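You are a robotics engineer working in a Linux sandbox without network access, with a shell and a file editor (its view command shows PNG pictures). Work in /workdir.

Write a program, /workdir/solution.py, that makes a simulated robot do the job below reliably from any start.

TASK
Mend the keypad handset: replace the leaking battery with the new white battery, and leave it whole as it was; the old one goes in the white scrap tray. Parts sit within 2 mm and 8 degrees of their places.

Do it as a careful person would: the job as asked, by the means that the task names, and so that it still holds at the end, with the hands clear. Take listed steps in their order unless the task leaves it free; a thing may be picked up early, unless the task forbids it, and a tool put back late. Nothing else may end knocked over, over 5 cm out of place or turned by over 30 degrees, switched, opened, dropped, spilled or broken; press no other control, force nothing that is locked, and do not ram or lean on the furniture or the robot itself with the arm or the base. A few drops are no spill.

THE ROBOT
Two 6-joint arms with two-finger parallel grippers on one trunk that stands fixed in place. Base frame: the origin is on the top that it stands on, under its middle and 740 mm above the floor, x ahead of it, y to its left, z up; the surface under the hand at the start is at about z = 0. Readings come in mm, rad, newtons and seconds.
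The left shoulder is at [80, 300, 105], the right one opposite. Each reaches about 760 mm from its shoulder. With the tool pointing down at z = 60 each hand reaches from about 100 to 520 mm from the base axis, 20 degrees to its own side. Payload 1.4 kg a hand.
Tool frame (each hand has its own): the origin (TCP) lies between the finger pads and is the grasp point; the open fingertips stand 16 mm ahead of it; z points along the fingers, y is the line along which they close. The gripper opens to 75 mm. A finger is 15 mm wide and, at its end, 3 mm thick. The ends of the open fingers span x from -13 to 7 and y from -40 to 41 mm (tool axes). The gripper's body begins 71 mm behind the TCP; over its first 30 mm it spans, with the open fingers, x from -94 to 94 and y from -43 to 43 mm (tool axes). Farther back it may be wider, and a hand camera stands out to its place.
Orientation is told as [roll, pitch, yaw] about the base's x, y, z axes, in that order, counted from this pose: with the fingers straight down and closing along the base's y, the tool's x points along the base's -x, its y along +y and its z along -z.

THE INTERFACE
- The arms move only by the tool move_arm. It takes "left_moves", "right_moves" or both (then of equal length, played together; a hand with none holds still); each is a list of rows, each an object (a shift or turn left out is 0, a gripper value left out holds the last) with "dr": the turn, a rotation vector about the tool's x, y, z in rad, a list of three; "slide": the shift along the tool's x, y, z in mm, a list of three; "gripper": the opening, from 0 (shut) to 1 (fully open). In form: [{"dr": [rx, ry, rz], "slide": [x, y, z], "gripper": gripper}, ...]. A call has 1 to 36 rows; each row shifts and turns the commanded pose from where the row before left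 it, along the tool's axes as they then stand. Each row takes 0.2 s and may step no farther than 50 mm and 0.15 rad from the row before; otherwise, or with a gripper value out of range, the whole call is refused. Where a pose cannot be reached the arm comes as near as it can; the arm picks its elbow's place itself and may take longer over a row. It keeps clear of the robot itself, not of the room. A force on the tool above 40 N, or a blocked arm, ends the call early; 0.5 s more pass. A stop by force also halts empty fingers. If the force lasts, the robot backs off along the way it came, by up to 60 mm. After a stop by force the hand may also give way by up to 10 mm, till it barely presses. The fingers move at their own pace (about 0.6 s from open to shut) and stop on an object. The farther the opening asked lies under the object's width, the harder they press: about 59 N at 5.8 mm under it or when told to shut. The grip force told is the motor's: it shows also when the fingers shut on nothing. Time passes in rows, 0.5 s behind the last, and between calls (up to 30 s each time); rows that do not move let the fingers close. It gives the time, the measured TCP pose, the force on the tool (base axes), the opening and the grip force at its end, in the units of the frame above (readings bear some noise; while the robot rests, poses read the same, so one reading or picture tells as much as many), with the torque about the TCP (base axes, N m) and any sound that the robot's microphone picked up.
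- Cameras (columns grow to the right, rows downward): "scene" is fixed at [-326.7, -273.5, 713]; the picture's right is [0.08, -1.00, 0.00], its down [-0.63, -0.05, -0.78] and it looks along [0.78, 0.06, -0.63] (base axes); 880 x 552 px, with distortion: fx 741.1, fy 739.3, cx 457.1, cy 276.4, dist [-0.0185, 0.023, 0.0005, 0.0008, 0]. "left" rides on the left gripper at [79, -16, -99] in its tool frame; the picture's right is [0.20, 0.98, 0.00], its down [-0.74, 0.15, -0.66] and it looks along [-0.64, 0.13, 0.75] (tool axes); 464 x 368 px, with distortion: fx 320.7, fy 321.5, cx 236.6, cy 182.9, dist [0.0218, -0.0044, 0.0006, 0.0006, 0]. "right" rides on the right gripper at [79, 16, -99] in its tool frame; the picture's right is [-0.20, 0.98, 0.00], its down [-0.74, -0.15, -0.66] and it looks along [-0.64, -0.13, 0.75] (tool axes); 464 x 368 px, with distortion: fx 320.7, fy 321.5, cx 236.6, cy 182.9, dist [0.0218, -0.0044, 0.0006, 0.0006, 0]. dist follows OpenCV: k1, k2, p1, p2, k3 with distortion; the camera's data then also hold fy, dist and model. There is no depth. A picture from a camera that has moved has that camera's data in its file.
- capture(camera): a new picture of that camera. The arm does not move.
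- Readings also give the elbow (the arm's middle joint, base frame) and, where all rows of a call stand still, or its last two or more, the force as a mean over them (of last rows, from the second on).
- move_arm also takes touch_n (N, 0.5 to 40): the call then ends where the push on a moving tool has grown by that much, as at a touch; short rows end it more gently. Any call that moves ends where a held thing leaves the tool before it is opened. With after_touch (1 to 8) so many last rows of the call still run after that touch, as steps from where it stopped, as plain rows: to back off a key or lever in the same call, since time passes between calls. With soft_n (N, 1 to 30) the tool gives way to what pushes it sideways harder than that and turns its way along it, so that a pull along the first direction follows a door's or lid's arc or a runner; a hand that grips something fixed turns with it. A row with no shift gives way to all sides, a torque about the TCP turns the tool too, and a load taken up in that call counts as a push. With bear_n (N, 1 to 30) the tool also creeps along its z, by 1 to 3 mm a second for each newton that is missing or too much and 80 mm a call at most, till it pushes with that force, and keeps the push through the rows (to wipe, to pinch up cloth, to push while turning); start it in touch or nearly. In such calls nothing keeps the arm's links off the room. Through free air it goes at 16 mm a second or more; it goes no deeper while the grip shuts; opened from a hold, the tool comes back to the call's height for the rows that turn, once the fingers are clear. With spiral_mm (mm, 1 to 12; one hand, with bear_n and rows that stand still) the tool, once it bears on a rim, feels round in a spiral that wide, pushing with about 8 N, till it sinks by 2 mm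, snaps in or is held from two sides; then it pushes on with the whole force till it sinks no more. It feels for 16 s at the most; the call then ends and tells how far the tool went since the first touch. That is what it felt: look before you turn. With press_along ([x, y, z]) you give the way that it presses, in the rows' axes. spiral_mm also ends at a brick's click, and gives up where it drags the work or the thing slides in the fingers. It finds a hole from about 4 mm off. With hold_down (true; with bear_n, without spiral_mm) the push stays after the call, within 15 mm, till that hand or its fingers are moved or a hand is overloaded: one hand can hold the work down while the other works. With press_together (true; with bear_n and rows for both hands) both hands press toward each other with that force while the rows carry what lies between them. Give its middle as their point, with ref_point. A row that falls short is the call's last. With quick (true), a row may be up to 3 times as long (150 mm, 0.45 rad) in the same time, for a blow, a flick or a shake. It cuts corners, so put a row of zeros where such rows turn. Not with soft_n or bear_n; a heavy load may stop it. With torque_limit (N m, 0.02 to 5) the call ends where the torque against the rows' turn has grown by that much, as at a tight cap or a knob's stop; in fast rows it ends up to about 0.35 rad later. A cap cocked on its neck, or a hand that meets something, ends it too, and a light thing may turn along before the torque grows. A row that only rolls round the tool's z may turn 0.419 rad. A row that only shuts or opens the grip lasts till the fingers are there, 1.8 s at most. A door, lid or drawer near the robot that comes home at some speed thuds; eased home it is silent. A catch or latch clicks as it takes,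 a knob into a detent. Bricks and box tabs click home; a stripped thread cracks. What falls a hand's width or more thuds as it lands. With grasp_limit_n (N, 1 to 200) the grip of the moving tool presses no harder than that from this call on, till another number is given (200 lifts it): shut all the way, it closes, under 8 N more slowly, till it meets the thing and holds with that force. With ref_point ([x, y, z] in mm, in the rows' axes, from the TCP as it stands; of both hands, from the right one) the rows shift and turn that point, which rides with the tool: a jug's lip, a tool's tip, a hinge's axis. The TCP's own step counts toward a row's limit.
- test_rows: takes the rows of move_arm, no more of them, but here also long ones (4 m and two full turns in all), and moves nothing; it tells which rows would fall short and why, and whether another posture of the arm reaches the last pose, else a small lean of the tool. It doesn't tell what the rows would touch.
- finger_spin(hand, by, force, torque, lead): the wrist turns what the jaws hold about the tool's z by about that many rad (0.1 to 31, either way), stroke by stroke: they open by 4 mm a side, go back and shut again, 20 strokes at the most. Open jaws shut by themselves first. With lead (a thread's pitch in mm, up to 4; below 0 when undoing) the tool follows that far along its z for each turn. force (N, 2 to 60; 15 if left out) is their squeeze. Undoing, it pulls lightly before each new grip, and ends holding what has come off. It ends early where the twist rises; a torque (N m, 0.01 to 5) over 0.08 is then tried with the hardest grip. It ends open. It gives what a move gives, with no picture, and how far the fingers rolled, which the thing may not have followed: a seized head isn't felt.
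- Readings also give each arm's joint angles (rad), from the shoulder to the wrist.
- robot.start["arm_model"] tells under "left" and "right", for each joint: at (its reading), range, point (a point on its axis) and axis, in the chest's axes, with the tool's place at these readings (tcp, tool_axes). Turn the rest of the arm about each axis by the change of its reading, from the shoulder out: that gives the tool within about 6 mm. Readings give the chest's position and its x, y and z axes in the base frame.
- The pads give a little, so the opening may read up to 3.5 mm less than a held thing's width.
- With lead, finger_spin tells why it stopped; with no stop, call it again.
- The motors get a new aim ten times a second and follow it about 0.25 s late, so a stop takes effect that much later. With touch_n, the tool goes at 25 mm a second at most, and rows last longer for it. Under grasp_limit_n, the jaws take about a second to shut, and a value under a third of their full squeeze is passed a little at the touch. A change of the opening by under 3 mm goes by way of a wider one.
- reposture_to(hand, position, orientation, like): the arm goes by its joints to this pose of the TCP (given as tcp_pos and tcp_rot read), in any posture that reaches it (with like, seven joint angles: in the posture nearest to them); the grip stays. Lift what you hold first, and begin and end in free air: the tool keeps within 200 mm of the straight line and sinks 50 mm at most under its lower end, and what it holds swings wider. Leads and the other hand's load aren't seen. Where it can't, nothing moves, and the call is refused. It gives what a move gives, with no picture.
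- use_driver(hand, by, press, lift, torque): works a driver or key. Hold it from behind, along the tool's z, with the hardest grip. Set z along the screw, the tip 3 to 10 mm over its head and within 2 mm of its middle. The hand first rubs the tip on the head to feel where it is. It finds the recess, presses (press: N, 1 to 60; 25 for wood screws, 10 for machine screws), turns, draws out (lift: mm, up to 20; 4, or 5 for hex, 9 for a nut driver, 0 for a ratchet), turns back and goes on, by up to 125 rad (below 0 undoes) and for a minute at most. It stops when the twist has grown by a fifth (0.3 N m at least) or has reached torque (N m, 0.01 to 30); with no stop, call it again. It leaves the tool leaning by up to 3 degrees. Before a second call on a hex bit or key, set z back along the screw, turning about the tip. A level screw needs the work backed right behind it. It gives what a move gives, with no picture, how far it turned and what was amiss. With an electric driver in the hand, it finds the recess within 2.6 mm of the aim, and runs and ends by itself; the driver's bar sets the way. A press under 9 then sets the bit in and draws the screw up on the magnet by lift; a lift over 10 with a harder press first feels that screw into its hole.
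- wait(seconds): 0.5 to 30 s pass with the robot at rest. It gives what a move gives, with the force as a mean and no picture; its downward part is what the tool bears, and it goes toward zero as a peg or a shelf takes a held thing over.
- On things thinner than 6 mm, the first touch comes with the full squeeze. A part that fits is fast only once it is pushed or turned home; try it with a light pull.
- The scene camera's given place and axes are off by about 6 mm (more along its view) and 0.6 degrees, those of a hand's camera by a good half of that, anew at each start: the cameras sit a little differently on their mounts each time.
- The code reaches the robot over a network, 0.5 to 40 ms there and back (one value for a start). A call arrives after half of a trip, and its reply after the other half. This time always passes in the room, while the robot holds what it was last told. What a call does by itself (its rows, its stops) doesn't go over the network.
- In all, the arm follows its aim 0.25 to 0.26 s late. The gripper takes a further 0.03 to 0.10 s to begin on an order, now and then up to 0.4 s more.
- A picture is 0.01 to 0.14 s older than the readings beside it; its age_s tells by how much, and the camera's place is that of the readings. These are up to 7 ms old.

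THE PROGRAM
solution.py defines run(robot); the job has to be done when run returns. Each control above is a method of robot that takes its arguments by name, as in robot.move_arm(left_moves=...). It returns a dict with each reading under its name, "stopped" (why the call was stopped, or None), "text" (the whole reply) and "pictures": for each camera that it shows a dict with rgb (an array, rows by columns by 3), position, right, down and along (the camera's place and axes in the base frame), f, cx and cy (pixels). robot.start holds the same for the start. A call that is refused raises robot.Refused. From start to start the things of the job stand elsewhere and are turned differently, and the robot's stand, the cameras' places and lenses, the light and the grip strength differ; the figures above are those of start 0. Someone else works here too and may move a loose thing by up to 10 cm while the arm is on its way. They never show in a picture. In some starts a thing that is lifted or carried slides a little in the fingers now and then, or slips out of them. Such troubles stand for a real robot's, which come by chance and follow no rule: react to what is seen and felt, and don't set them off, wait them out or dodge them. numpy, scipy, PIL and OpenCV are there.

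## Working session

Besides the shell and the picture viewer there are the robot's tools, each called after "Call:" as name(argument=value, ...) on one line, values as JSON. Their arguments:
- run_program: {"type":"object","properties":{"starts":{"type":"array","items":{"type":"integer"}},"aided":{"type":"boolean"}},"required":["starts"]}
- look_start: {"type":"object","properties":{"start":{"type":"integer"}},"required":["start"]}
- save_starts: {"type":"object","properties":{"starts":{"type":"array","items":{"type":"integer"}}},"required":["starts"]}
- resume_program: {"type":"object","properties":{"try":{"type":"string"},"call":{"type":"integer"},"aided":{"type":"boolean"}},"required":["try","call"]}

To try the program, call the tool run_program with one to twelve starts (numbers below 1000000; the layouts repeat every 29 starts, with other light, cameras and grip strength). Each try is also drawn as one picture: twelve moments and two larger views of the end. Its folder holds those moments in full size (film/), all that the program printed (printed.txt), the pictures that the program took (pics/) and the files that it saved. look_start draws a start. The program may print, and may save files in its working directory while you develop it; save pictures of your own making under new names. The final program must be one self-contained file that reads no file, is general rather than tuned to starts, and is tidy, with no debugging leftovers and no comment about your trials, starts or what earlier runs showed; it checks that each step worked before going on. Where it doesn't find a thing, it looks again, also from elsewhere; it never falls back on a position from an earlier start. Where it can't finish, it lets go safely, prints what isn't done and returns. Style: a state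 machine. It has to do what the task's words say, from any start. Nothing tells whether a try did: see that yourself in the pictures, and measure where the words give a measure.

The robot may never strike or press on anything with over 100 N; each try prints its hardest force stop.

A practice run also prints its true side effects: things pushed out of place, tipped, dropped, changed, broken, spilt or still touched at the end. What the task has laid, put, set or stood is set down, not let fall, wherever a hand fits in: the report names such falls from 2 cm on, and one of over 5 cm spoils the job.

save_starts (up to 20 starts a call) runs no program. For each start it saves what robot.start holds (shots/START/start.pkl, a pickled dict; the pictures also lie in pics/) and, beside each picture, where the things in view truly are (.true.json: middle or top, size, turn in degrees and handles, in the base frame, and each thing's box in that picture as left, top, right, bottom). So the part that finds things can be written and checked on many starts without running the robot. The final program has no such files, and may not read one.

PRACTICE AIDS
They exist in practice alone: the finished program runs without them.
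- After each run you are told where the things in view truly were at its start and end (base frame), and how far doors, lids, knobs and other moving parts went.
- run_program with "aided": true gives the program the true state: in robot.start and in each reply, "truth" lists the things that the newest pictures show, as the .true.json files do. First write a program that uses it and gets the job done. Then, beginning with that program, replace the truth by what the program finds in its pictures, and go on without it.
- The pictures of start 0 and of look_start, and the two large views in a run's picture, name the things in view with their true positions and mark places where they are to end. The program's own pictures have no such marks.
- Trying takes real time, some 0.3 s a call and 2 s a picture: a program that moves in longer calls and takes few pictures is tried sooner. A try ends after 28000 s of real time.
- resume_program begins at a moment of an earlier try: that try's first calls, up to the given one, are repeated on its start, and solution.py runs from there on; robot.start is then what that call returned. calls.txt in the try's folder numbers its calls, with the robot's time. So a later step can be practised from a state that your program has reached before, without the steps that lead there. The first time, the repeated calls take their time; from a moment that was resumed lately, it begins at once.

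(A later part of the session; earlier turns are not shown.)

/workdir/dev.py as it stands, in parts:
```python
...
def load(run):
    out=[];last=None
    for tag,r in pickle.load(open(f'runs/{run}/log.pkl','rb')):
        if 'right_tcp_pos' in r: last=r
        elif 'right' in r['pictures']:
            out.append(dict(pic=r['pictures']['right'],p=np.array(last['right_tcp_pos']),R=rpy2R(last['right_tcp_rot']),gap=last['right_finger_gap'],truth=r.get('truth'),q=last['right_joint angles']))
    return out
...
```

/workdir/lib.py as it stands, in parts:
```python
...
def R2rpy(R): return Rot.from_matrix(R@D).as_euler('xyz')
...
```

View /workdir/v/m.png

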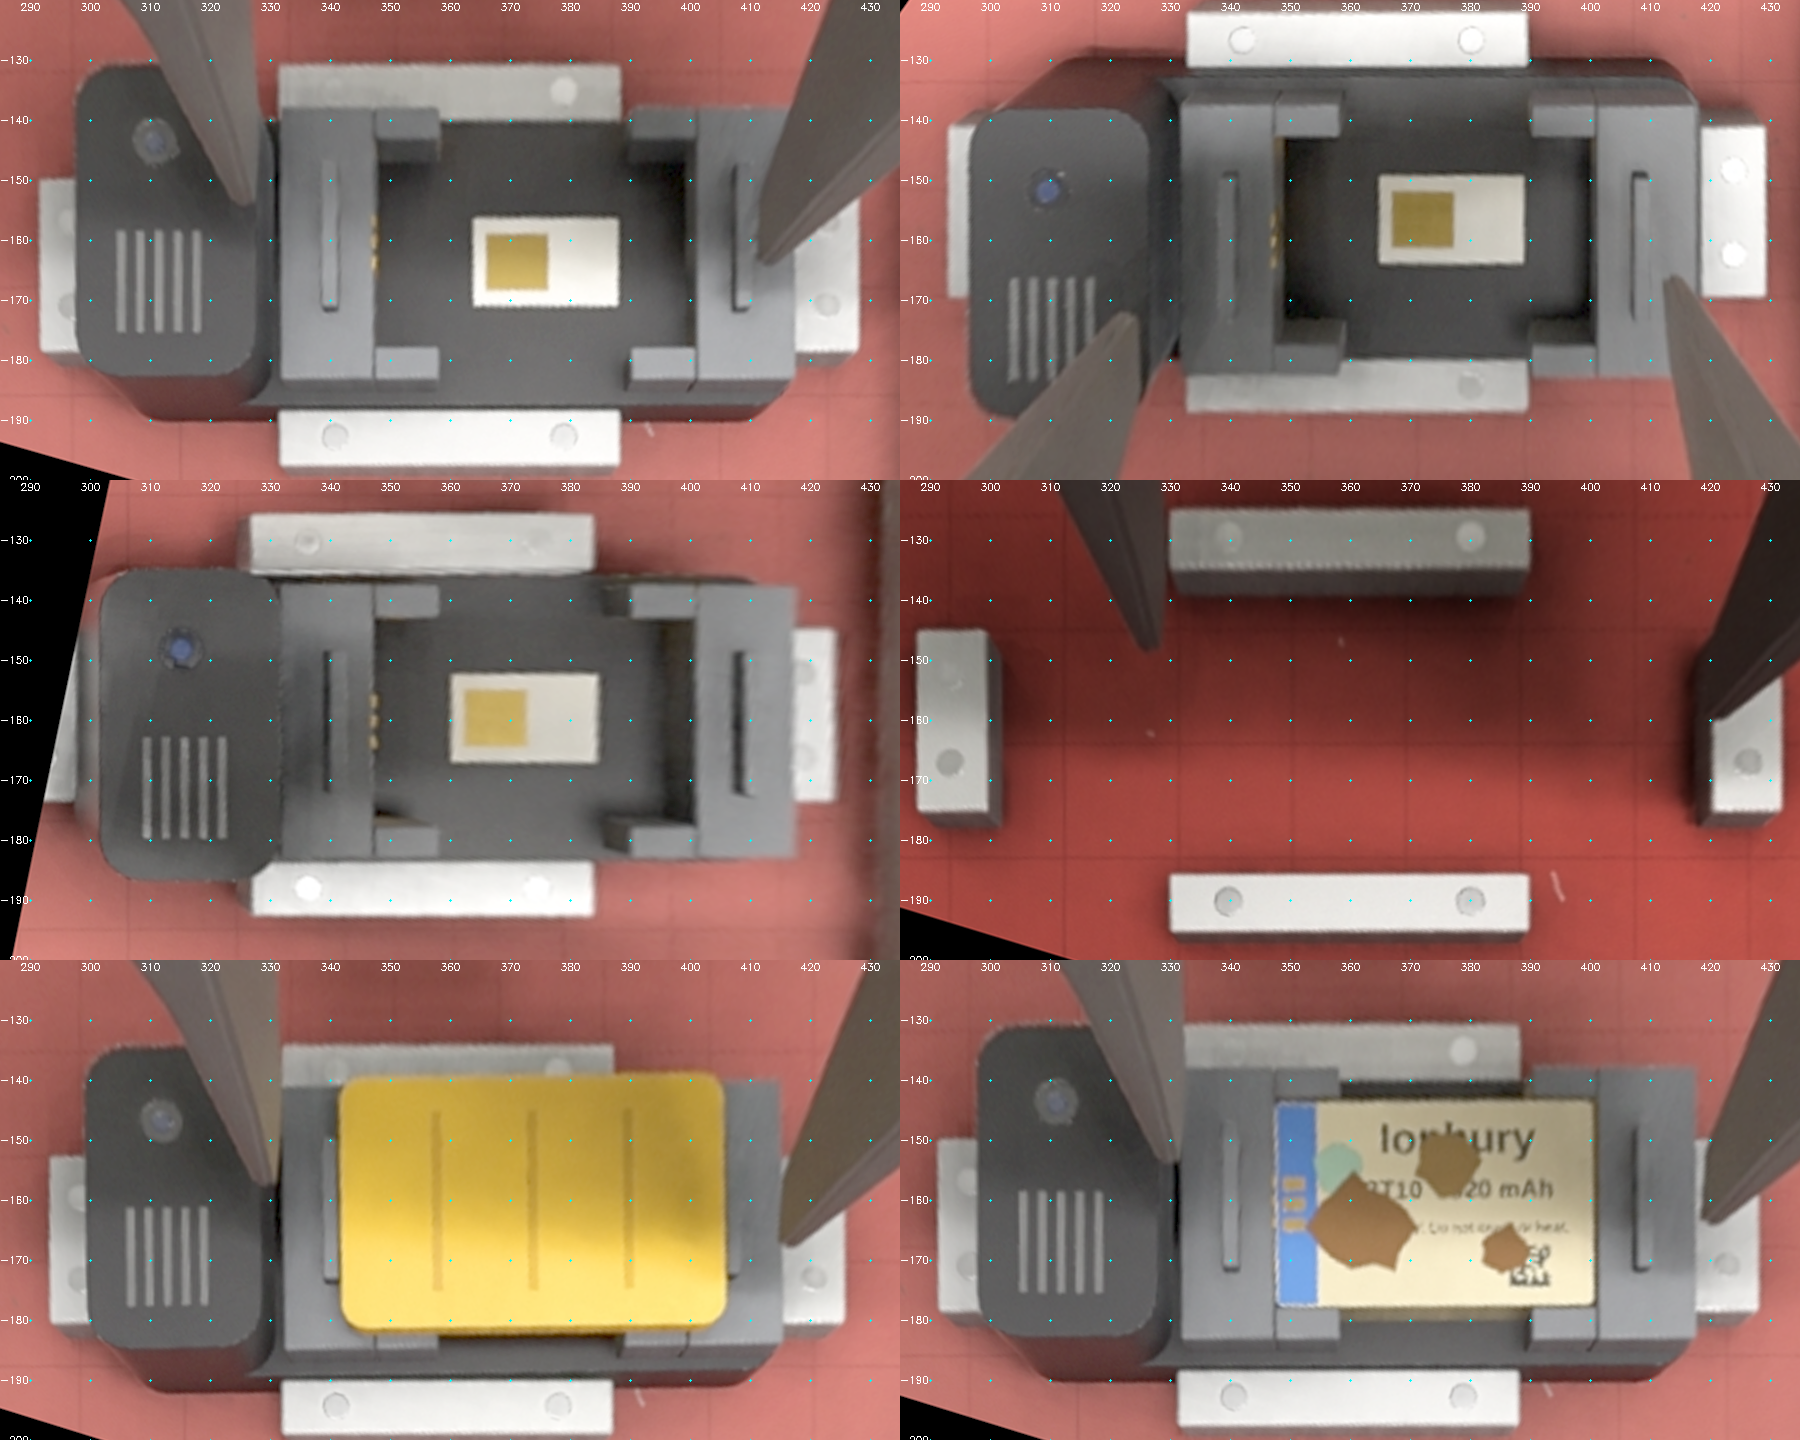

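```bash
cd /workdir; ls; ls runs; wc -l src/*.py *.py; cat src/head.py src/a_geometry.py
```

```text
__pycache__
dev.py
eng.py
lib.py
mont.py
pics
posed.pkl
repose.py
runs
shots
solution.py
src
start0
v
vis0.py
003_start0
004_start2
005_start2
006_start2
007_start2
008_start2
009_start2
010_start2
011_start2
012_start2
013_start2
   58 src/a_geometry.py
  223 src/b_edges.py
   20 src/c_colours.py
    4 src/head.py
   24 dev.py
   23 eng.py
   71 lib.py
   15 mont.py
   21 repose.py
   27 solution.py
   56 vis0.py
  542 total
import cv2
import numpy as np
from scipy.ndimage import gaussian_filter1d
from scipy.spatial.transform import Rotation
# ---------------------------------------------------------------- geometry

def pose(t=(0, 0, 0), R=None):
    T = np.eye(4)
    T[:3, 3] = t
    if R is not None:
        T[:3, :3] = R
    return T


def turn(v):
    return Rotation.from_rotvec(v).as_matrix()


def rotvec(R):
    return Rotation.from_matrix(R[:3, :3]).as_rotvec()


def flat(x, y, z, yaw=0.0):
    return pose((x, y, z), turn((0, 0, yaw)))


def inv(T):
    return pose(-T[:3, :3].T @ T[:3, 3], T[:3, :3].T)


def apply(T, P):
    return np.asarray(P, float) @ T[:3, :3].T + T[:3, 3]


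def raised(T, dz):
    return pose((0, 0, dz)) @ T


def yaw_of(T):
    return float(np.arctan2(T[1, 0], T[0, 0]))


def tilt_of(T):
    return float(np.arccos(np.clip(T[2, 2], -1, 1)))


def wrap(angle):
    return (angle + np.pi) % (2 * np.pi) - np.pi


def screw(T):
    """A pose as six numbers: shift and rotation vector."""
    return np.r_[T[:3, 3], rotvec(T)]


def unscrew(v):
    return pose(v[:3], turn(v[3:]))


def spread(xy, z, tilt, yaw):
    """Uncertainty of a pose, from millimetres and degrees."""
    return np.r_[xy, xy, z, np.radians([tilt, tilt, yaw])]
```

```bash
cd /workdir; cat src/b_edges.py src/c_colours.py; cat eng.py repose.py
```

```text
# ---------------------------------------------------------------- fitting outlines to pictures

STEP, DARK_LINE, LIGHT_LINE, GRID_LINE = range(4)
FAINT = np.array([0.045, 0.035, 0.06, 0.015])      # contrast that counts half, for each kind of mark


class Marks:
    """Sample points on the edges and lines of a thing, in the thing's frame.

    Each has a direction, a kind and the colour found on its left. A point on the rim of a wall
    also has the way down that wall, so that it is used only where the wall does not confuse it.
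    """

    FIELDS = ("at", "along", "kind", "colour", "wall", "width")

    def __init__(self, at, along, kind, colour, wall=0.0, width=0.0):
        self.at, self.along = np.asarray(at, float), np.asarray(along, float)
        for name, value in zip(self.FIELDS[2:], (kind, colour, wall, width)):
            setattr(self, name, np.broadcast_to(value, len(self.at)))

    def __add__(self, other):
        return Marks(*(np.concatenate([getattr(self, k), getattr(other, k)]) for k in self.FIELDS))

    def __getitem__(self, pick):
        return Marks(*(getattr(self, k)[pick] for k in self.FIELDS))

    def moved(self, T):
        return Marks(apply(T, self.at), self.along @ T[:3, :3].T, self.kind, self.colour, self.wall, self.width)


def joined(marks):
    marks = list(marks)
    return sum(marks[1:], marks[0])


def line(a, b, kind, colour, wall=0.0, width=0.0, pitch=2.0, margin=1.0):
    a, b = np.array(a, float), np.array(b, float)
    length = np.linalg.norm(b - a)
    along = (b - a) / length
    s = np.linspace(margin, length - margin, max(1, int((length - 2 * margin) / pitch) + 1))
    return Marks(a + s[:, None] * along, np.tile(along, (len(s), 1)), kind, colour, wall, width)


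def outline(x0, x1, y0, y1, z, colour, wall=0.0, corner=1.0, sides="ESWN"):
    """The straight stretches of a rectangle's rim: E is its end at x1, W at x0, N its side at y1."""
    ends = {"E": ((x1, y0), (x1, y1)), "N": ((x1, y1), (x0, y1)),
            "W": ((x0, y1), (x0, y0)), "S": ((x0, y0), (x1, y0))}
    return joined(line((*ends[k][0], z), (*ends[k][1], z), STEP, colour, wall, margin=corner) for k in sides)


def hidden(points, eye, solids):
    """Which points are screened from the eye by one of the solids, each (pose, low corner, high corner)."""
    out = np.zeros(len(points), bool)
    for T, low, high in solids:
        back = inv(T)
        p, ray = apply(back, points), apply(back, eye) - apply(back, points)
        ray = np.where(np.abs(ray) < 1e-9, 1e-9, ray)
        a, b = (np.array(low) - p) / ray, (np.array(high) - p) / ray
        enter, leave = np.minimum(a, b).max(1), np.maximum(a, b).min(1)
        out |= (leave > np.maximum(enter, 0.002)) & (enter < 1)
    return out


class Fit:
    def __init__(self, T, share, seen):
        self.T, self.share, self.seen = T, share, seen


class View:
    """One picture with its lens and the pose of its camera."""

    def __init__(self, picture):
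        self.rgb = picture["rgb"].astype(np.float32)
        self.height, self.width = self.rgb.shape[:2]
        self.f = np.array([picture["f"], picture.get("fy", picture["f"])])
        self.c = np.array([picture["cx"], picture["cy"]])
        self.dist = np.array(picture.get("dist", np.zeros(5)), float)
        u, _, v = np.linalg.svd(np.array([picture["right"], picture["down"], picture["along"]], float).T)
        self.T = pose(picture["position"], u @ v)
        self.blocked = np.zeros((self.height, self.width), np.uint8)
        self.colours = colour_maps(self.rgb)

    def project(self, points):
        X = apply(inv(self.T), points)
        x, y = (X[:, :2] / np.maximum(X[:, 2:], 1.0)).clip(-2, 2).T
        k1, k2, p1, p2, k3 = self.dist
        r2 = x * x + y * y
        k = 1 + r2 * (k1 + r2 * (k2 + r2 * k3))
        return np.c_[x * k + 2 * p1 * x * y + p2 * (r2 + 2 * x * x),
                     y * k + p1 * (r2 + 2 * y * y) + 2 * p2 * x * y] * self.f + self.c

    def on_plane(self, pixels, z):
        K = np.array([[self.f[0], 0, self.c[0]], [0, self.f[1], self.c[1]], [0, 0, 1]])
        n = cv2.undistortPoints(np.asarray(pixels, float).reshape(-1, 1, 2), K, self.dist).reshape(-1, 2)
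        rays = np.c_[n, np.ones(len(n))] @ self.T[:3, :3].T
        return self.T[:3, 3] + rays * ((z - self.T[2, 3]) / np.minimum(rays[:, 2], -1e-3))[:, None]

    def shows(self, points, border=3):
        uv = self.project(points)
        inside = ((uv > border) & (uv < np.array([self.width, self.height]) - 1 - border)).all(1)
        inside &= apply(inv(self.T), points)[:, 2] > 10
        return inside & (self.sample(self.blocked, uv[None])[0] == 0)

    @staticmethod
    def sample(image, uv):
        uv = uv.astype(np.float32)
        return cv2.remap(image, uv[..., 0], uv[..., 1], cv2.INTER_LINEAR, borderMode=cv2.BORDER_REPLICATE)

    def colour_at(self, colour, points):
        return self.sample(self.colours[colour], self.project(points)[None])[0]

    def frames(self, marks, T):
        """Each mark's pixel, the unit vectors along it and to its outer side, and pixels per millimetre."""
        at, along = apply(T, marks.at), marks.along @ T[:3, :3].T
        uv = self.project(at)
        tangent = self.project(at + 0.1 * along) - uv
        tangent /= np.linalg.norm(tangent, axis=1, keepdims=True) + 1e-12
        normal = np.c_[-tangent[:, 1], tangent[:, 0]]
        scale = ((self.project(at + 0.1 * np.cross(along, T[:3, 2])) - uv) * normal).sum(1) * 10
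        return uv, tangent, normal, np.abs(scale)

    def usable(self, marks, T, solids):
        at = apply(T, marks.at)
        ok = self.shows(at) & ~hidden(at + 0.3 * T[:3, 2], self.T[:3, 3], solids)
        uv, _, normal, _ = self.frames(marks, T)
        wall = ((self.project(at - marks.wall[:, None] * T[:3, 2]) - uv) * normal).sum(1)
        rim = (wall < 0.6) | (wall > 3.5)
        foot = wall < -3.5
        return marks[ok & np.where(marks.wall < 0, foot, rim)]

    def profiles(self, marks, T, reach):
        """How much the picture looks like each mark at offsets across it, in half pixels."""
        uv, tangent, normal, scale = self.frames(marks, T)
        pad = 12
        offsets = np.arange(-2 * reach - pad, 2 * reach + pad + 1) * 0.5
        across = uv[:, None] + offsets[None, :, None] * normal[:, None]
        stretch = np.where(marks.kind == GRID_LINE, 1.5, 0.8)[:, None, None] * tangent[:, None]
        rgb = np.mean([self.sample(self.rgb, across + k * stretch) for k in (-2, -1, 0, 1, 2)], axis=0)
        rgb = gaussian_filter1d(rgb, 1.0, axis=1)
        count = len(offsets) - 2 * pad
        index = np.arange(count)[None] + pad
        rows = np.arange(len(uv))[:, None]
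        step = np.linalg.norm(rgb[rows, index + 1] - rgb[rows, index - 1], axis=2) / 1.7
        level = rgb.max(2)
        gap = np.clip(np.round(marks.width * scale + 3), 4, pad).astype(int)[:, None]
        left, middle, right = level[rows, index - gap], level[rows, index], level[rows, index + gap]
        bump = (left + right) / 2 - middle
        bump = np.where((marks.kind == LIGHT_LINE)[:, None], -bump, bump)
        plain = np.abs(left - right) < 2 * bump + 1
        raw = np.where((marks.kind == STEP)[:, None], step, bump) / (level.mean(1, keepdims=True) + 30)
        gate = np.ones_like(raw)
        for colour in np.unique(marks.colour):
            pick = marks.colour == colour
            gate[pick] = self.sample(self.colours[colour], across[pick])[:, pad - 5:pad - 5 + count]
        gate *= plain | (marks.kind == STEP)[:, None]
        strength = np.maximum(raw, 0)
        return raw, gate * strength / (strength + FAINT[marks.kind][:, None]), normal

    def gains(self, marks, T, normal):
        """Pixels that each mark moves across itself for each of the six ways the thing can move."""
        uv = self.project(apply(T, marks.at))
        columns = []
        for k, size in enumerate((0.05,) * 3 + (0.0005,) * 3):
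            moved = self.project(apply(T @ unscrew(np.eye(6)[k] * size), marks.at))
            columns.append(((moved - uv) * normal).sum(1) / size)
        return np.array(columns).T

    def measure(self, marks, T, reach):
        """The offset in pixels of the best edge near each mark, and how clear it is."""
        raw, score, normal = self.profiles(marks, T, reach)
        offsets = np.arange(-2 * reach, 2 * reach + 1) * 0.5
        peak = np.zeros(raw.shape, bool)
        peak[:, 1:-1] = (raw[:, 1:-1] >= raw[:, :-2]) & (raw[:, 1:-1] > raw[:, 2:])
        best = (peak * score * np.maximum(raw, 0) * np.exp(-0.5 * (offsets / (0.6 * reach)) ** 2)).argmax(1)
        best = best.clip(1, len(offsets) - 2)
        rows = np.arange(len(best))
        a, b, c = raw[rows, best - 1], raw[rows, best], raw[rows, best + 1]
        fine = (0.5 * (a - c) / np.minimum(a - 2 * b + c, -1e-9)).clip(-1, 1)
        return offsets[best] + 0.5 * fine, (peak * score)[rows, best], normal

    def search(self, marks, T, sigma, reach):
        """The pose, within about sigma of T, at which the most marks lie on something like them."""
        _, score, normal = self.profiles(marks, T, reach)
        gains = self.gains(marks, T, normal) * sigma * 2
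        rows = np.arange(len(score))[:, None]
        dice = np.random.default_rng(0)
        mean, root = np.zeros(6), np.eye(6)
        for blur in (5.0, 4.0, 3.0, 2.5, 2.0, 1.5, 1.0):
            soft = np.pad(gaussian_filter1d(score, blur, axis=1), ((0, 0), (1, 1)))
            tries = mean + dice.standard_normal((700, 6)) @ root.T
            tries[0] = mean
            index = np.rint(gains @ tries.T + 2 * reach + 1).astype(int).clip(0, soft.shape[1] - 1)
            value = soft[rows, index].mean(0) - 0.002 * (tries ** 2).sum(1)
            elite = tries[np.argsort(-value)[:30]]
            mean = elite[:8].mean(0)
            root = np.linalg.cholesky((elite - mean).T @ (elite - mean) / len(elite) * 1.3 + 1e-6 * np.eye(6))
        return T @ unscrew(mean * sigma)

    def fit(self, marks, guess, sigma, solids=(), reach=0, start=None):
        """Fits the thing's pose to the picture; sigma tells how far it may be from the guess."""
        T = guess if start is None else start
        use = self.usable(marks, T, solids)
        if len(use.at) < 20:
            return Fit(guess, 0.0, 0)
        if reach:
            T = self.search(use, T, sigma, reach)
        share = 0.0
        for span, cut in ((4, 3.0), (3, 1.8), (2, 1.2), (2, 1.0)):
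            use = self.usable(marks, T, solids)
            if len(use.at) < 20:
                return Fit(guess, 0.0, 0)
            offset, clear, normal = self.measure(use, T, span)
            gains = self.gains(use, T, normal)
            away = screw(inv(guess) @ T)
            change = np.zeros(6)
            for _ in range(4):
                rest = offset - gains @ change
                weight = 2.0 * clear ** 2 * np.maximum(0, 1 - (rest / cut) ** 2) ** 2
                change = np.linalg.solve((gains.T * weight) @ gains + np.diag(sigma ** -2.0),
                                         (gains.T * weight) @ offset - away / sigma ** 2)
            T = T @ unscrew(change)
            share = float(np.mean((np.abs(offset - gains @ change) < 0.8) & (clear > 0.25)))
        return Fit(T, share, len(use.at))
# ---------------------------------------------------------------- colours

ANY, RED, GREEN, YELLOW, BLUE, PALE, GREY = range(7)


def colour_maps(rgb):
    """For each colour, how well each pixel matches it, from 0 to 1."""
    r, g, b = cv2.split(cv2.GaussianBlur(rgb, (0, 0), 0.6))
    top = np.maximum(np.maximum(r, g), b) + 8

    def ramp(value, low, high):
        return np.clip((value - low) / (high - low), 0, 1)

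    red = ramp((r - g) / top, 0.2, 0.34) * ramp((g - b) / top, 0.2, 0.12)
    green = ramp((g - np.maximum(r, b)) / top, 0.06, 0.14) * ramp((g - b) / top, 0.14, 0.22)
    yellow = ramp((g - b) / top, 0.26, 0.38) * ramp((r - g) / top, 0.0, 0.08)
    blue = ramp((b - r) / top, 0.2, 0.34)
    grey = 1 - np.maximum.reduce([red, green, yellow, blue])
    return {ANY: np.ones_like(r), RED: red, GREEN: green, YELLOW: yellow, BLUE: blue,
            PALE: grey * ramp(top, 70, 95), GREY: grey}
for _f in ('head','a_geometry','c_colours','b_edges'): exec(open(f'/workdir/src/{_f}.py').read())
import pickle
from dev import load, save
from lib import R2rpy
def finger_block(v,tool,gap):
    for s in (-1,1):
        P=np.array([(x,s*(gap/2+y),z) for x,y,z in [(8,-2,16),(8,5,16),(-12,-2,16),(-12,5,16),(14,-2,-10),(14,16,-10),(-18,-2,-10),(20,-2,-60),(-25,-2,-60),(20,50,-45)]])
        cv2.fillConvexPoly(v.blocked,cv2.convexHull(v.project(apply(tool,P)).astype(np.int32)),255)
    v.blocked[310:]=255
def grid(x0,x1,y0,y1,z=9):
    m=[line((x,y0,z),(x,y1,z),GRID_LINE,RED,pitch=4,margin=2) for x in np.arange(170,560,20) if x0<=x<=x1]
    m+=[line((x0,y,z),(x1,y,z),GRID_LINE,RED,pitch=4,margin=2) for y in np.arange(-320,-30,20) if y0<=y<=y1]
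    return joined(m)
def draw(v,sets,s=3,crop=None,gamma=0.75):
    im=cv2.resize((255*(v.rgb/255)**gamma).astype(np.uint8),None,fx=s,fy=s,interpolation=cv2.INTER_CUBIC)
    for marks,T,solids in sets:
        u=v.usable(marks,T,solids)
        if not len(u.at): continue
        off,cl,_=v.measure(u,T,2)
        for p,o,c in zip(v.project(apply(T,u.at)),off,cl):
            cv2.circle(im,tuple(np.round((p+.5)*s-.5).astype(int)),1,(0,255,255) if abs(o)<.8 and c>.25 else (255,0,255),-1)
    if crop: im=im[crop[1]*s:crop[3]*s,crop[0]*s:crop[2]*s]
    return im
from eng import *
I=np.eye(4)
G=grid(170,550,-320,-40)
solids=[(I,(298,-187,9),(422,-133,29)),(I,(328,-198,9),(392,-122,16)),(I,(288,-175,9),(432,-145,16))]
out=[]
for run in ('004_start2','009_start2','010_start2','012_start2','013_start2'):
  for k,d in enumerate(load(run)):
    v=View(d['pic']); tool=pose(d['p'],d['R']); mount=inv(tool)@v.T
    tt=pose(d['p']+[2.6,-2.6,-7.5],turn(np.radians([-1.4,1.8,-.8]))@d['R'])
    v.T=tt@mount; finger_block(v,tt,d['gap'])
    piv=pose((tt[0,3],tt[1,3],9))
    g=G[np.linalg.norm(G.at-v.T[:3,3],axis=1)<260]
    red=cv2.erode(v.colours[RED],np.ones((7,7)))
    g=g[v.sample(red,v.project(g.at)[None])[0]>.5].moved(inv(piv))
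    for reach in (16,6,0):
        f=v.fit(g,piv,spread(2.5,2,.8,.6),solids,reach=reach)
        v.T=piv@inv(f.T)@v.T
    true=v.T@inv(mount)
    if f.share<.8: print(run[:3],k,d['p'],'d',(true[:3,3]-d['p']).round(2),'E',np.degrees(rotvec(true@inv(tool))).round(2),round(f.share,2),f.seen)
    d['T']=v.T; d['run']=run[:3]; d['k']=k; d['share']=f.share; d['blocked']=v.blocked; out.append(d)
pickle.dump(out,open('posed.pkl','wb'))
```

```bash
cd /workdir; cat lib.py; cat solution.py; cat dev.py mont.py
```

```text
import numpy as np, pickle, os, cv2
from scipy.spatial.transform import Rotation as Rot
np.set_printoptions(precision=3, suppress=True, linewidth=150)
D=np.diag([-1.,1,-1])
def rpy2R(r): return Rot.from_euler('xyz',r).as_matrix()@D
def R2rpy(R): return Rot.from_matrix(R@D).as_euler('xyz')
class Arm:
    def __init__(s,robot,side='right'):
        s.r=robot; s.side=side; s.last=robot.start; s.log=[]
        s.p,s.R=s.meas(); s.n=0
    def meas(s):
        return np.array(s.last[s.side+'_tcp_pos'],float), rpy2R(s.last[s.side+'_tcp_rot'])
    def show(s,tag=''):
        l=s.last; k=s.side
        print(tag,'t',l['t'],'cmd',s.p.round(1),'pos',l[k+'_tcp_pos'],l[k+'_tcp_rot'],'F',l[k+'_wrist_force'],'T',l[k+'_torque'],'gap',l[k+'_finger_gap'],l[k+'_gripper_force'])
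    def rows(s,p,R,step=25,g=None,pad=0,n=None):
        rv=Rot.from_matrix(s.R.T@R).as_rotvec()
        if n is None: n=max(1,int(np.ceil(max(np.linalg.norm(p-s.p)/step,np.linalg.norm(rv)/0.12))))
        out=[];Rc=s.R
        for i in range(n):
            row={'dr':(rv/n).tolist(),'slide':(Rc.T@(p-s.p)/n).tolist()}
            if g is not None: row['gripper']=g
            out.append(row); Rc=Rc@Rot.from_rotvec(rv/n).as_matrix()
        return out+[{'slide':[0,0,0]}]*pad
    def go(s,p,rpy=None,step=25,g=None,pad=0,n=None,tag='',**kw):
        p=np.array(p,float); R=s.R if rpy is None else rpy2R(rpy)
        s.last=s.r.move_arm(**{s.side+'_moves':s.rows(p,R,step,g,pad,n)},**kw)
        s.p,s.R=p,R; s.show(tag); s.keep(tag); return s.last
    def keep(s,tag):
        s.log.append((tag,s.last))
    def cap(s,cam=None,tag=''):
        r=s.r.capture(camera=cam or s.side); s.log.append((tag,r)); return r
    def dump(s):
        pickle.dump(s.log,open('log.pkl','wb'))

class Arm2(Arm):
    """keeps a local correction from read to true pose"""
    def __init__(s,*a,**k):
        super().__init__(*a,**k); s.E=np.eye(3); s.d=np.zeros(3); s.quiet=False
    def true(s):
        p,R=s.meas(); return p+s.d, R@s.E
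    def fix(s,pic,pose):
        from vis0 import campose
        p,R=s.meas(); c,Rc=campose(pic); ct,Rt=pose
        Rtool=Rt@Rc.T@R; pt=ct+Rt@Rc.T@(p-c)
        s.E=R.T@Rtool; s.d=pt-p
        print('  true',pt,np.degrees(R2rpy(Rtool)),'d',s.d,'E',np.degrees(Rot.from_matrix(s.E).as_rotvec()))
    def cmd(s,p,R,step=25,g=None,pad=0,n=None,tag='',**kw):
        s.last=s.r.move_arm(**{s.side+'_moves':s.rows(p,R,step,g,pad,n)},**kw)
        s.p,s.R=p,R
        if s.last['stopped'] or 'out of reach' in s.last['text']:
            print('   !!',s.last['stopped'],[l for l in s.last['text'].split('\n') if 'reach' in l])
            s.p,s.R=s.meas()
        for l in s.last['text'].split('\n'):
            if not l.startswith(('t:','left_','right_','chest','right joints')): print('   >>',l)
        if not s.quiet: s.show(tag)
        s.keep(tag); return s.last
    def to(s,p,rpy=(0,0,0),it=2,tol=0.5,gain=1.0,**kw):
        pr=np.array(p,float)-s.d; Rr=rpy2R(rpy)@s.E.T
        pm,Rm=s.meas()
        if np.linalg.norm(pr-pm)>25: s.cmd(pr,Rr,**kw)
        else: s.cmd(s.p+pr-pm,Rr@Rm.T@s.R,**kw)
        for i in range(it):
            pm,Rm=s.meas()
            if np.linalg.norm(pr-pm)<tol: break
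            s.cmd(s.p+gain*(pr-pm),Rr@Rm.T@s.R)
    def rel(s,d,**kw): return s.cmd(s.p+np.array(d,float),s.R,**kw)
    def grip(s,g,**kw):
        return s.cmd(s.p,s.R,g=g,**kw)
    def pic(s,tag=''):
        return s.cap(tag=tag)['pictures'][s.side]
import sys,os
sys.path.insert(0,'/workdir')
from lib import *
from vis0 import *
def tr(a,tag):
    r=a.cap('right'); print(tag,[(t['name'][:8],t['centre'],t['yaw'],t['tilt']) for t in r['truth'] if t['name'][:5] in('keypa','leaki') and 'yaw' in t]); return r
def run(robot):
    a=Arm2(robot); a.quiet=True
    a.d=np.array([3.4,-3,-5.4]); a.E=Rot.from_rotvec(np.radians([2,2,.8])).as_matrix()
    a.to([374,-160,50],it=3,g=0.62)
    a.to([374,-160,28],it=3); tr(a,'at')
    a.quiet=False
    a.grip(0.0,grasp_limit_n=30); tr(a,'grip')
    for i in range(4): a.rel([0,0,4]); 
    r=tr(a,'lift')
    if [t for t in r['truth'] if t['name'][:5]=='keypa'][0]['centre'][2]>20: return
    a.quiet=True
    a.rel([0,0,30]); tr(a,'lift')
    a.to([510,-160,60],it=1); tr(a,'over'); a.to([510,-160,28],it=2); tr(a,'low')
    a.quiet=False
    for i in range(3): a.rel([0,0,-4])
    a.grip(0.6,pad=2); a.rel([0,0,40]); tr(a,'down')
    a.quiet=True
    for p,r in (([350,-160,62],[0,0,0]),([375,-160,50],[0,0,0]),([365,-160,42],[0,0,0]),([375,-160,52],[0,0,1.5]),([375,-160,52],[0,0,-1.5])):
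        a.to(p,r,it=1,g=1.0); r=tr(a,'look')
    a.to([375,-160,52],it=0)
    a.dump()
import pickle, numpy as np, cv2
from vis0 import *
from lib import rpy2R, R2rpy
np.set_printoptions(precision=3,suppress=True,linewidth=200)
def load(run):
    out=[];last=None
    for tag,r in pickle.load(open(f'runs/{run}/log.pkl','rb')):
        if 'right_tcp_pos' in r: last=r
        elif 'right' in r['pictures']:
            out.append(dict(pic=r['pictures']['right'],p=np.array(last['right_tcp_pos']),R=rpy2R(last['right_tcp_rot']),gap=last['right_finger_gap'],truth=r.get('truth'),q=last['right_joint angles']))
    return out
def rectify(pic,pose,z,x0,x1,y0,y1,s=5,gain=1.0,ticks=10):
    X,Y=np.meshgrid(np.arange(x0,x1,1/s),np.arange(y1,y0,-1/s))
    uv=proj(pic,np.c_[X.ravel(),Y.ravel(),np.full(X.size,z)],pose).reshape(*X.shape,2).astype(np.float32)
    im=cv2.remap(pic['rgb'],uv[...,0],uv[...,1],cv2.INTER_CUBIC)
    im=(255*np.clip(im/255.,0,1)**(1/gain)).astype(np.uint8)
    if ticks:
      for x in range(int(np.ceil(x0/ticks))*ticks,int(x1),ticks):
        for y in range(int(np.ceil(y0/ticks))*ticks,int(y1),ticks):
            cv2.circle(im,(int(round((x-x0)*s)),int(round((y1-y)*s))),1,(0,255,255),-1)
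        cv2.putText(im,str(x),(int((x-x0)*s)-10,10),0,0.33,(255,255,255))
      for y in range(int(np.ceil(y0/ticks))*ticks,int(y1),ticks): cv2.putText(im,str(y),(0,int((y1-y)*s)+3),0,0.33,(255,255,255))
    return im
def save(f,im): cv2.imwrite(f,im[...,::-1])
import sys
from PIL import Image, ImageDraw
import os
def mont(files,out,cols=2,scale=1.0):
    ims=[Image.open(f).convert('RGB') for f in files]
    W=int(max(i.size[0] for i in ims)*scale);H=int(max(i.size[1] for i in ims)*scale)
    rows=(len(ims)+cols-1)//cols
    M=Image.new('RGB',(W*cols,H*rows))
    for i,im in enumerate(ims):
        im=im.resize((int(im.size[0]*scale),int(im.size[1]*scale)),Image.BICUBIC)
        ImageDraw.Draw(im).text((3,3),'/'.join(files[i].split('/')[-3:]).replace('pics/',''),fill=(255,255,0))
        M.paste(im,((i%cols)*W,(i//cols)*H))
    M.save(out)
if __name__=='__main__':
    mont(sys.argv[4:],sys.argv[1],int(sys.argv[2]),float(sys.argv[3]))
```

```bash
cd /workdir; python3 -c "
from eng import *
P=pickle.load(open('posed.pkl','rb'))
for i,d in enumerate(P):
    print(i,d['run'],d['k'],d['p'],np.degrees(R2rpy(d['R'])).round(0),d['gap'],round(d['share'],2),[(t['name'][:10],t.get('centre')) for t in (d['truth'] or []) if 'centre' in t][:6] if i%8==0 else '')
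print(P[20]['truth'])
"; cat shots/0/pics/*right*.true.json 2>/dev/null| head -50; ls shots/0 shots/0/pics
```

```text
0 004 0 [ 348.7 -159.7   87.4] [0. 1. 0.] 75.1 0.86 [('new white ', [220.0, -240.0, 19.0]), ('green batt', [375.0, -160.0, 23.0]), ('keypad han', [360.0, -160.0, 19.0]), ('red work b', [360.0, -180.0, 8.0]), ('battery ch', [404.0, 148.0, 133.0]), ('white scra', [510.0, -160.0, 19.0])]
1 004 1 [ 351.  -156.9   66.6] [ 2. -3.  1.] 75.1 0.8 
2 004 2 [ 372.6 -156.4   54.8] [ 1. -2.  1.] 75.1 0.84 
3 004 3 [ 370.9 -157.4   42.4] [ 2. -2.  1.] 75.1 0.78 
4 004 4 [ 370.9 -157.1   42.1] [ 2. -2.  1.] 49.3 0.89 
5 004 5 [ 370.8 -156.7   56.3] [ 2. -2.  1.] 49.3 0.91 
6 004 6 [ 372.3 -157.    88.4] [ 2. -1.  1.] 49.3 0.96 
7 009 0 [ 348.8 -159.6   87.6] [0. 1. 0.] 75.1 0.87 
8 009 1 [ 351.5 -157.6   66.7] [ 2. -3.  0.] 75.1 0.82 [('new white ', [220.0, -240.0, 19.0]), ('green batt', [375.0, -160.0, 23.0]), ('keypad han', [360.0, -160.0, 19.0]), ('red work b', [360.0, -180.0, 8.0]), ('battery ch', [404.0, 148.0, 133.0]), ('white scra', [510.0, -160.0, 19.0])]
9 009 2 [ 367.9 -156.1   55.6] [ 2. -2.  1.] 75.1 0.86 
10 009 3 [ 363.8 -156.5   34.8] [ 2. -1.  1.] 49.0 0.87 
11 009 4 [ 363.5 -158.    59.8] [ 2. -0.  1.] 49.0 0.97 
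12 009 5 [ 363.8 -248.3   50.1] [ 2. -0.  1.] 75.3 0.83 
13 009 6 [ 345.8 -158.    65.2] [ 2. -2.  1.] 75.3 0.73 
14 009 7 [ 371.2 -158.4   54.7] [ 2. -2.  1.] 75.3 0.66 
15 009 8 [ 336.1 -158.    54.7] [  2. -19.   1.] 75.3 0.77 
16 009 9 [ 371.7 -157.2   56.6] [ 2. -2. 87.] 75.3 0.85 [('new white ', [220.0, -240.0, 19.0]), ('green batt', [374.0, -248.0, 23.0]), ('red work b', [360.0, -180.0, 8.0]), ('keypad han', [360.0, -248.0, 19.0]), ('white scra', [510.0, -160.0, 19.0]), ('battery ch', [404.0, 148.0, 133.0])]
17 009 10 [ 371.4 -158.    57.1] [  2.  -2. -85.] 75.3 0.79 
18 009 11 [ 371.4 -157.4   61.3] [ 3. 10.  1.] 75.3 0.74 
19 010 0 [ 348.7 -159.6   88.3] [0. 1. 0.] 75.1 0.85 
20 010 1 [ 351.3 -158.2   67. ] [ 2. -3.  1.] 75.1 0.81 
21 010 2 [ 368.  -156.5   55.1] [ 2. -2.  1.] 75.1 0.84 
22 010 3 [ 365.2 -157.7   42.7] [ 2. -1.  1.] 48.8 0.91 
23 010 4 [ 364.9 -157.8   71. ] [ 2. -1.  1.] 48.8 0.97 
24 010 5 [ 362.5 -249.7   43. ] [1. 0. 1.] 74.8 0.88 [('new white ', [220.0, -240.0, 19.0]), ('yellow sea', [374.0, -160.0, 25.0]), ('green batt', [373.0, -249.0, 15.0]), ('red work b', [360.0, -180.0, 8.0]), ('keypad han', [360.0, -160.0, 19.0]), ('battery ch', [404.0, 148.0, 133.0])]
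25 010 6 [ 345.5 -159.    65.9] [ 2. -2.  1.] 74.8 0.79 
26 010 7 [ 370.7 -160.1   55.2] [ 2. -2.  1.] 74.8 0.74 
27 010 8 [ 336.1 -159.8   55.3] [  1. -19.   1.] 74.8 0.88 
28 010 9 [ 371.2 -159.2   57. ] [ 2. -2. 87.] 74.8 0.86 
29 010 10 [ 371.2 -156.5   57.6] [  2.  -2. -85.] 74.8 0.81 
30 010 11 [ 370.9 -158.    61.1] [2. 9. 1.] 74.8 0.8 
31 012 0 [ 371.1 -159.    34.4] [ 2. -2.  1.] 56.2 0.75 
32 012 1 [ 371.3 -156.4   34.4] [ 2. -2.  1.] 41.0 0.77 [('new white ', [220.0, -240.0, 19.0]), ('yellow sea', [374.0, -160.0, 25.0]), ('green batt', [373.0, -249.0, 15.0]), ('keypad han', [360.0, -160.0, 19.0]), ('red work b', [360.0, -180.0, 8.0]), ('white scra', [510.0, -160.0, 19.0])]
33 012 2 [ 373.  -155.7   38.4] [ 2. -2.  2.] 41.0 0.8 
34 012 3 [ 370.9 -156.5   60.1] [ 2. -1.  2.] 41.0 0.79 
35 012 4 [ 215.  -160.3   64.7] [ 2. -2.  1.] 41.0 0.88 
36 012 5 [ 216.6 -159.1   31.2] [ 2. -1.  1.] 41.0 0.84 
37 012 6 [ 221.  -156.    58.8] [ 2. -2.  1.] 60.0 0.82 
38 012 7 [ 347.2 -158.2   68. ] [ 2. -2.  1.] 75.0 0.83 
39 012 8 [ 371.1 -159.    54.8] [ 2. -2.  1.] 75.0 0.76 
40 012 9 [ 373.3 -157.2   48.2] [ 2. -2.  1.] 75.0 0.8 [('new white ', [220.0, -240.0, 19.0]), ('yellow sea', [226.0, -162.0, 18.0]), ('green batt', [373.0, -249.0, 15.0]), ('leaking ba', [374.0, -161.0, 20.0]), ('keypad han', [360.0, -160.0, 19.0]), ('red work b', [360.0, -180.0, 8.0])]
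41 012 10 [ 372.  -158.1   58.3] [ 2. -2. 87.] 75.0 0.86 
42 012 11 [ 369.9 -157.8   57. ] [  2.  -2. -85.] 75.0 0.78 
43 012 12 [ 372.6 -161.1   55.9] [  2.  -2. -98.] 75.0 0.81 
44 013 0 [ 370.5 -156.9   33.7] [ 2. -2.  1.] 47.1 0.85 
45 013 1 [ 370.5 -156.9   33.6] [ 2. -2.  1.] 33.0 0.9 
46 013 2 [ 369.2 -157.9   41.8] [ 2. -1.  1.] 33.0 0.86 
47 013 3 [ 369.6 -157.4   66. ] [ 2. -1.  1.] 33.0 0.84 
48 013 4 [ 504.9 -148.5   58.2] [ 3. -5.  1.] 33.0 0.92 [('new white ', [220.0, -240.0, 19.0]), ('yellow sea', [226.0, -162.0, 18.0]), ('green batt', [373.0, -249.0, 15.0]), ('leaking ba', [508.0, -150.0, 42.0]), ('white scra', [510.0, -160.0, 19.0]), ('red work b', [360.0, -180.0, 8.0])]
49 013 5 [ 505.9 -158.1   31.1] [ 2. -2.  1.] 33.0 0.9 
50 013 6 [ 506.8 -156.    31.5] [ 3. -2.  1.] 45.1 0.9 
51 013 7 [ 345.9 -157.1   65.3] [ 2. -2.  1.] 74.9 0.84 
52 013 8 [ 373.3 -157.    57.9] [ 2. -2.  1.] 74.9 0.87 
53 013 9 [ 361.5 -159.4   46.3] [ 2. -2.  1.] 74.9 0.79 
54 013 10 [ 370.1 -155.3   53.4] [ 4. -2. 88.] 74.9 0.83 
55 013 11 [ 370.4 -157.7   59.1] [  2.  -2. -85.] 74.9 0.79 
[{'name': 'new white battery', 'centre': [220.0, -240.0, 19.0], 'size': [53.0, 34.0, 6.0], 'yaw': 0.0, 'tilt': 0, 'foot_top_z': [16.0, 22.0]}, {'name': 'green battery cover', 'centre': [375.0, -160.0, 23.0], 'size': [90.0, 50.0, 11.0], 'yaw': 0.0, 'tilt': 0, 'foot_top_z': [17.0, 29.0]}, {'name': 'scrap', 'top': [510.0, -160.0, 13.0], 'size': [79.0, 109.0], 'yaw': 0.0}, {'name': 'keypad handset', 'centre': [360.0, -160.0, 19.0], 'size': [120.0, 50.0, 20.0], 'yaw': 0.0, 'tilt': 0, 'foot_top_z': [9.0, 29.0]}, {'name': 'red work board', 'centre': [360.0, -180.0, 8.0], 'size': [420.0, 320.0, 16.0], 'yaw': 0.0, 'tilt': 0, 'foot_top_z': [0.0, 16.0]}, {'name': 'battery change leaflet', 'centre': [404.0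, 148.0, 133.0], 'size': [420.0, 193.0, 265.0], 'yaw': 0.0, 'tilt': 0, 'foot_top_z': [0.0, 265.0]}, {'name': 'white scrap tray', 'centre': [510.0, -160.0, 19.0], 'size': [85.0, 115.0, 20.0], 'yaw': 0.0, 'tilt': 0, 'foot_top_z': [9.0, 29.0]}, {'name': 'yellow polishing cloth', 'centre': [789.0, 108.0, 16.0], 'corners': [[767.0, 32.0, 40.0], [881.0, 62.0, 2.0], [861.0, 204.0, 8.0], [672.0, 188.0, 3.0]], 'top_z': 56.0}]
{"time_s": 0.0, "things": [{"name": "new white battery", "centre": [220.0, -240.0, 19.0], "size": [53.0, 34.0, 6.0], "yaw": 0.0, "tilt": 0, "foot_top_z": [16.0, 22.0]}, {"name": "green battery cover", "centre": [375.0, -160.0, 23.0], "size": [90.0, 50.0, 11.0], "yaw": 0.0, "tilt": 0, "foot_top_z": [17.0, 29.0], "box": [421, -9, 475, 59]}, {"name": "scrap", "top": [510.0, -160.0, 13.0], "size": [79.0, 109.0], "yaw": 0.0}, {"name": "red work board", "centre": [360.0, -180.0, 8.0], "size": [420.0, 320.0, 16.0], "yaw": 0.0, "tilt": 0, "foot_top_z": [0.0, 16.0], "box": [147, -9, 475, 229]}, {"name": "keypad handset", "centre": [360.0, -160.0, 19.0], "size": [120.0, 50.0, 20.0], "yaw": 0.0, "tilt": 0, "foot_top_z": [9.0, 29.0], "box": [417, -9, 431, 48]}, {"name": "battery change leaflet", "centre": [376.0, 128.0, 133.0], "size": [420.0, 193.0, 265.0], "yaw": -10.0, "tilt": 0, "foot_top_z": [0.0, 265.0]}, {"name": "white scrap tray", "centre": [510.0, -160.0, 19.0], "size": [85.0, 115.0, 20.0], "yaw": 0.0, "tilt": 0, "foot_top_z": [9.0, 29.0], "box": [363, 102, 474, 200]}, {"name": "yellow polishing cloth", "centre": [789.0, 108.0, 16.0], "corners": [[767.0, 32.0, 40.0], [881.0, 62.0, 2.0], [861.0, 204.0, 8.0], [672.0, 188.0, 3.0]], "top_z": 56.0}]}shots/0:
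pics
start.pkl

shots/0/pics:
000_left.json
000_left.png
000_left.true.json
000_right.json
000_right.png
000_right.true.json
000_scene.json
000_scene.png
000_scene.true.json
```

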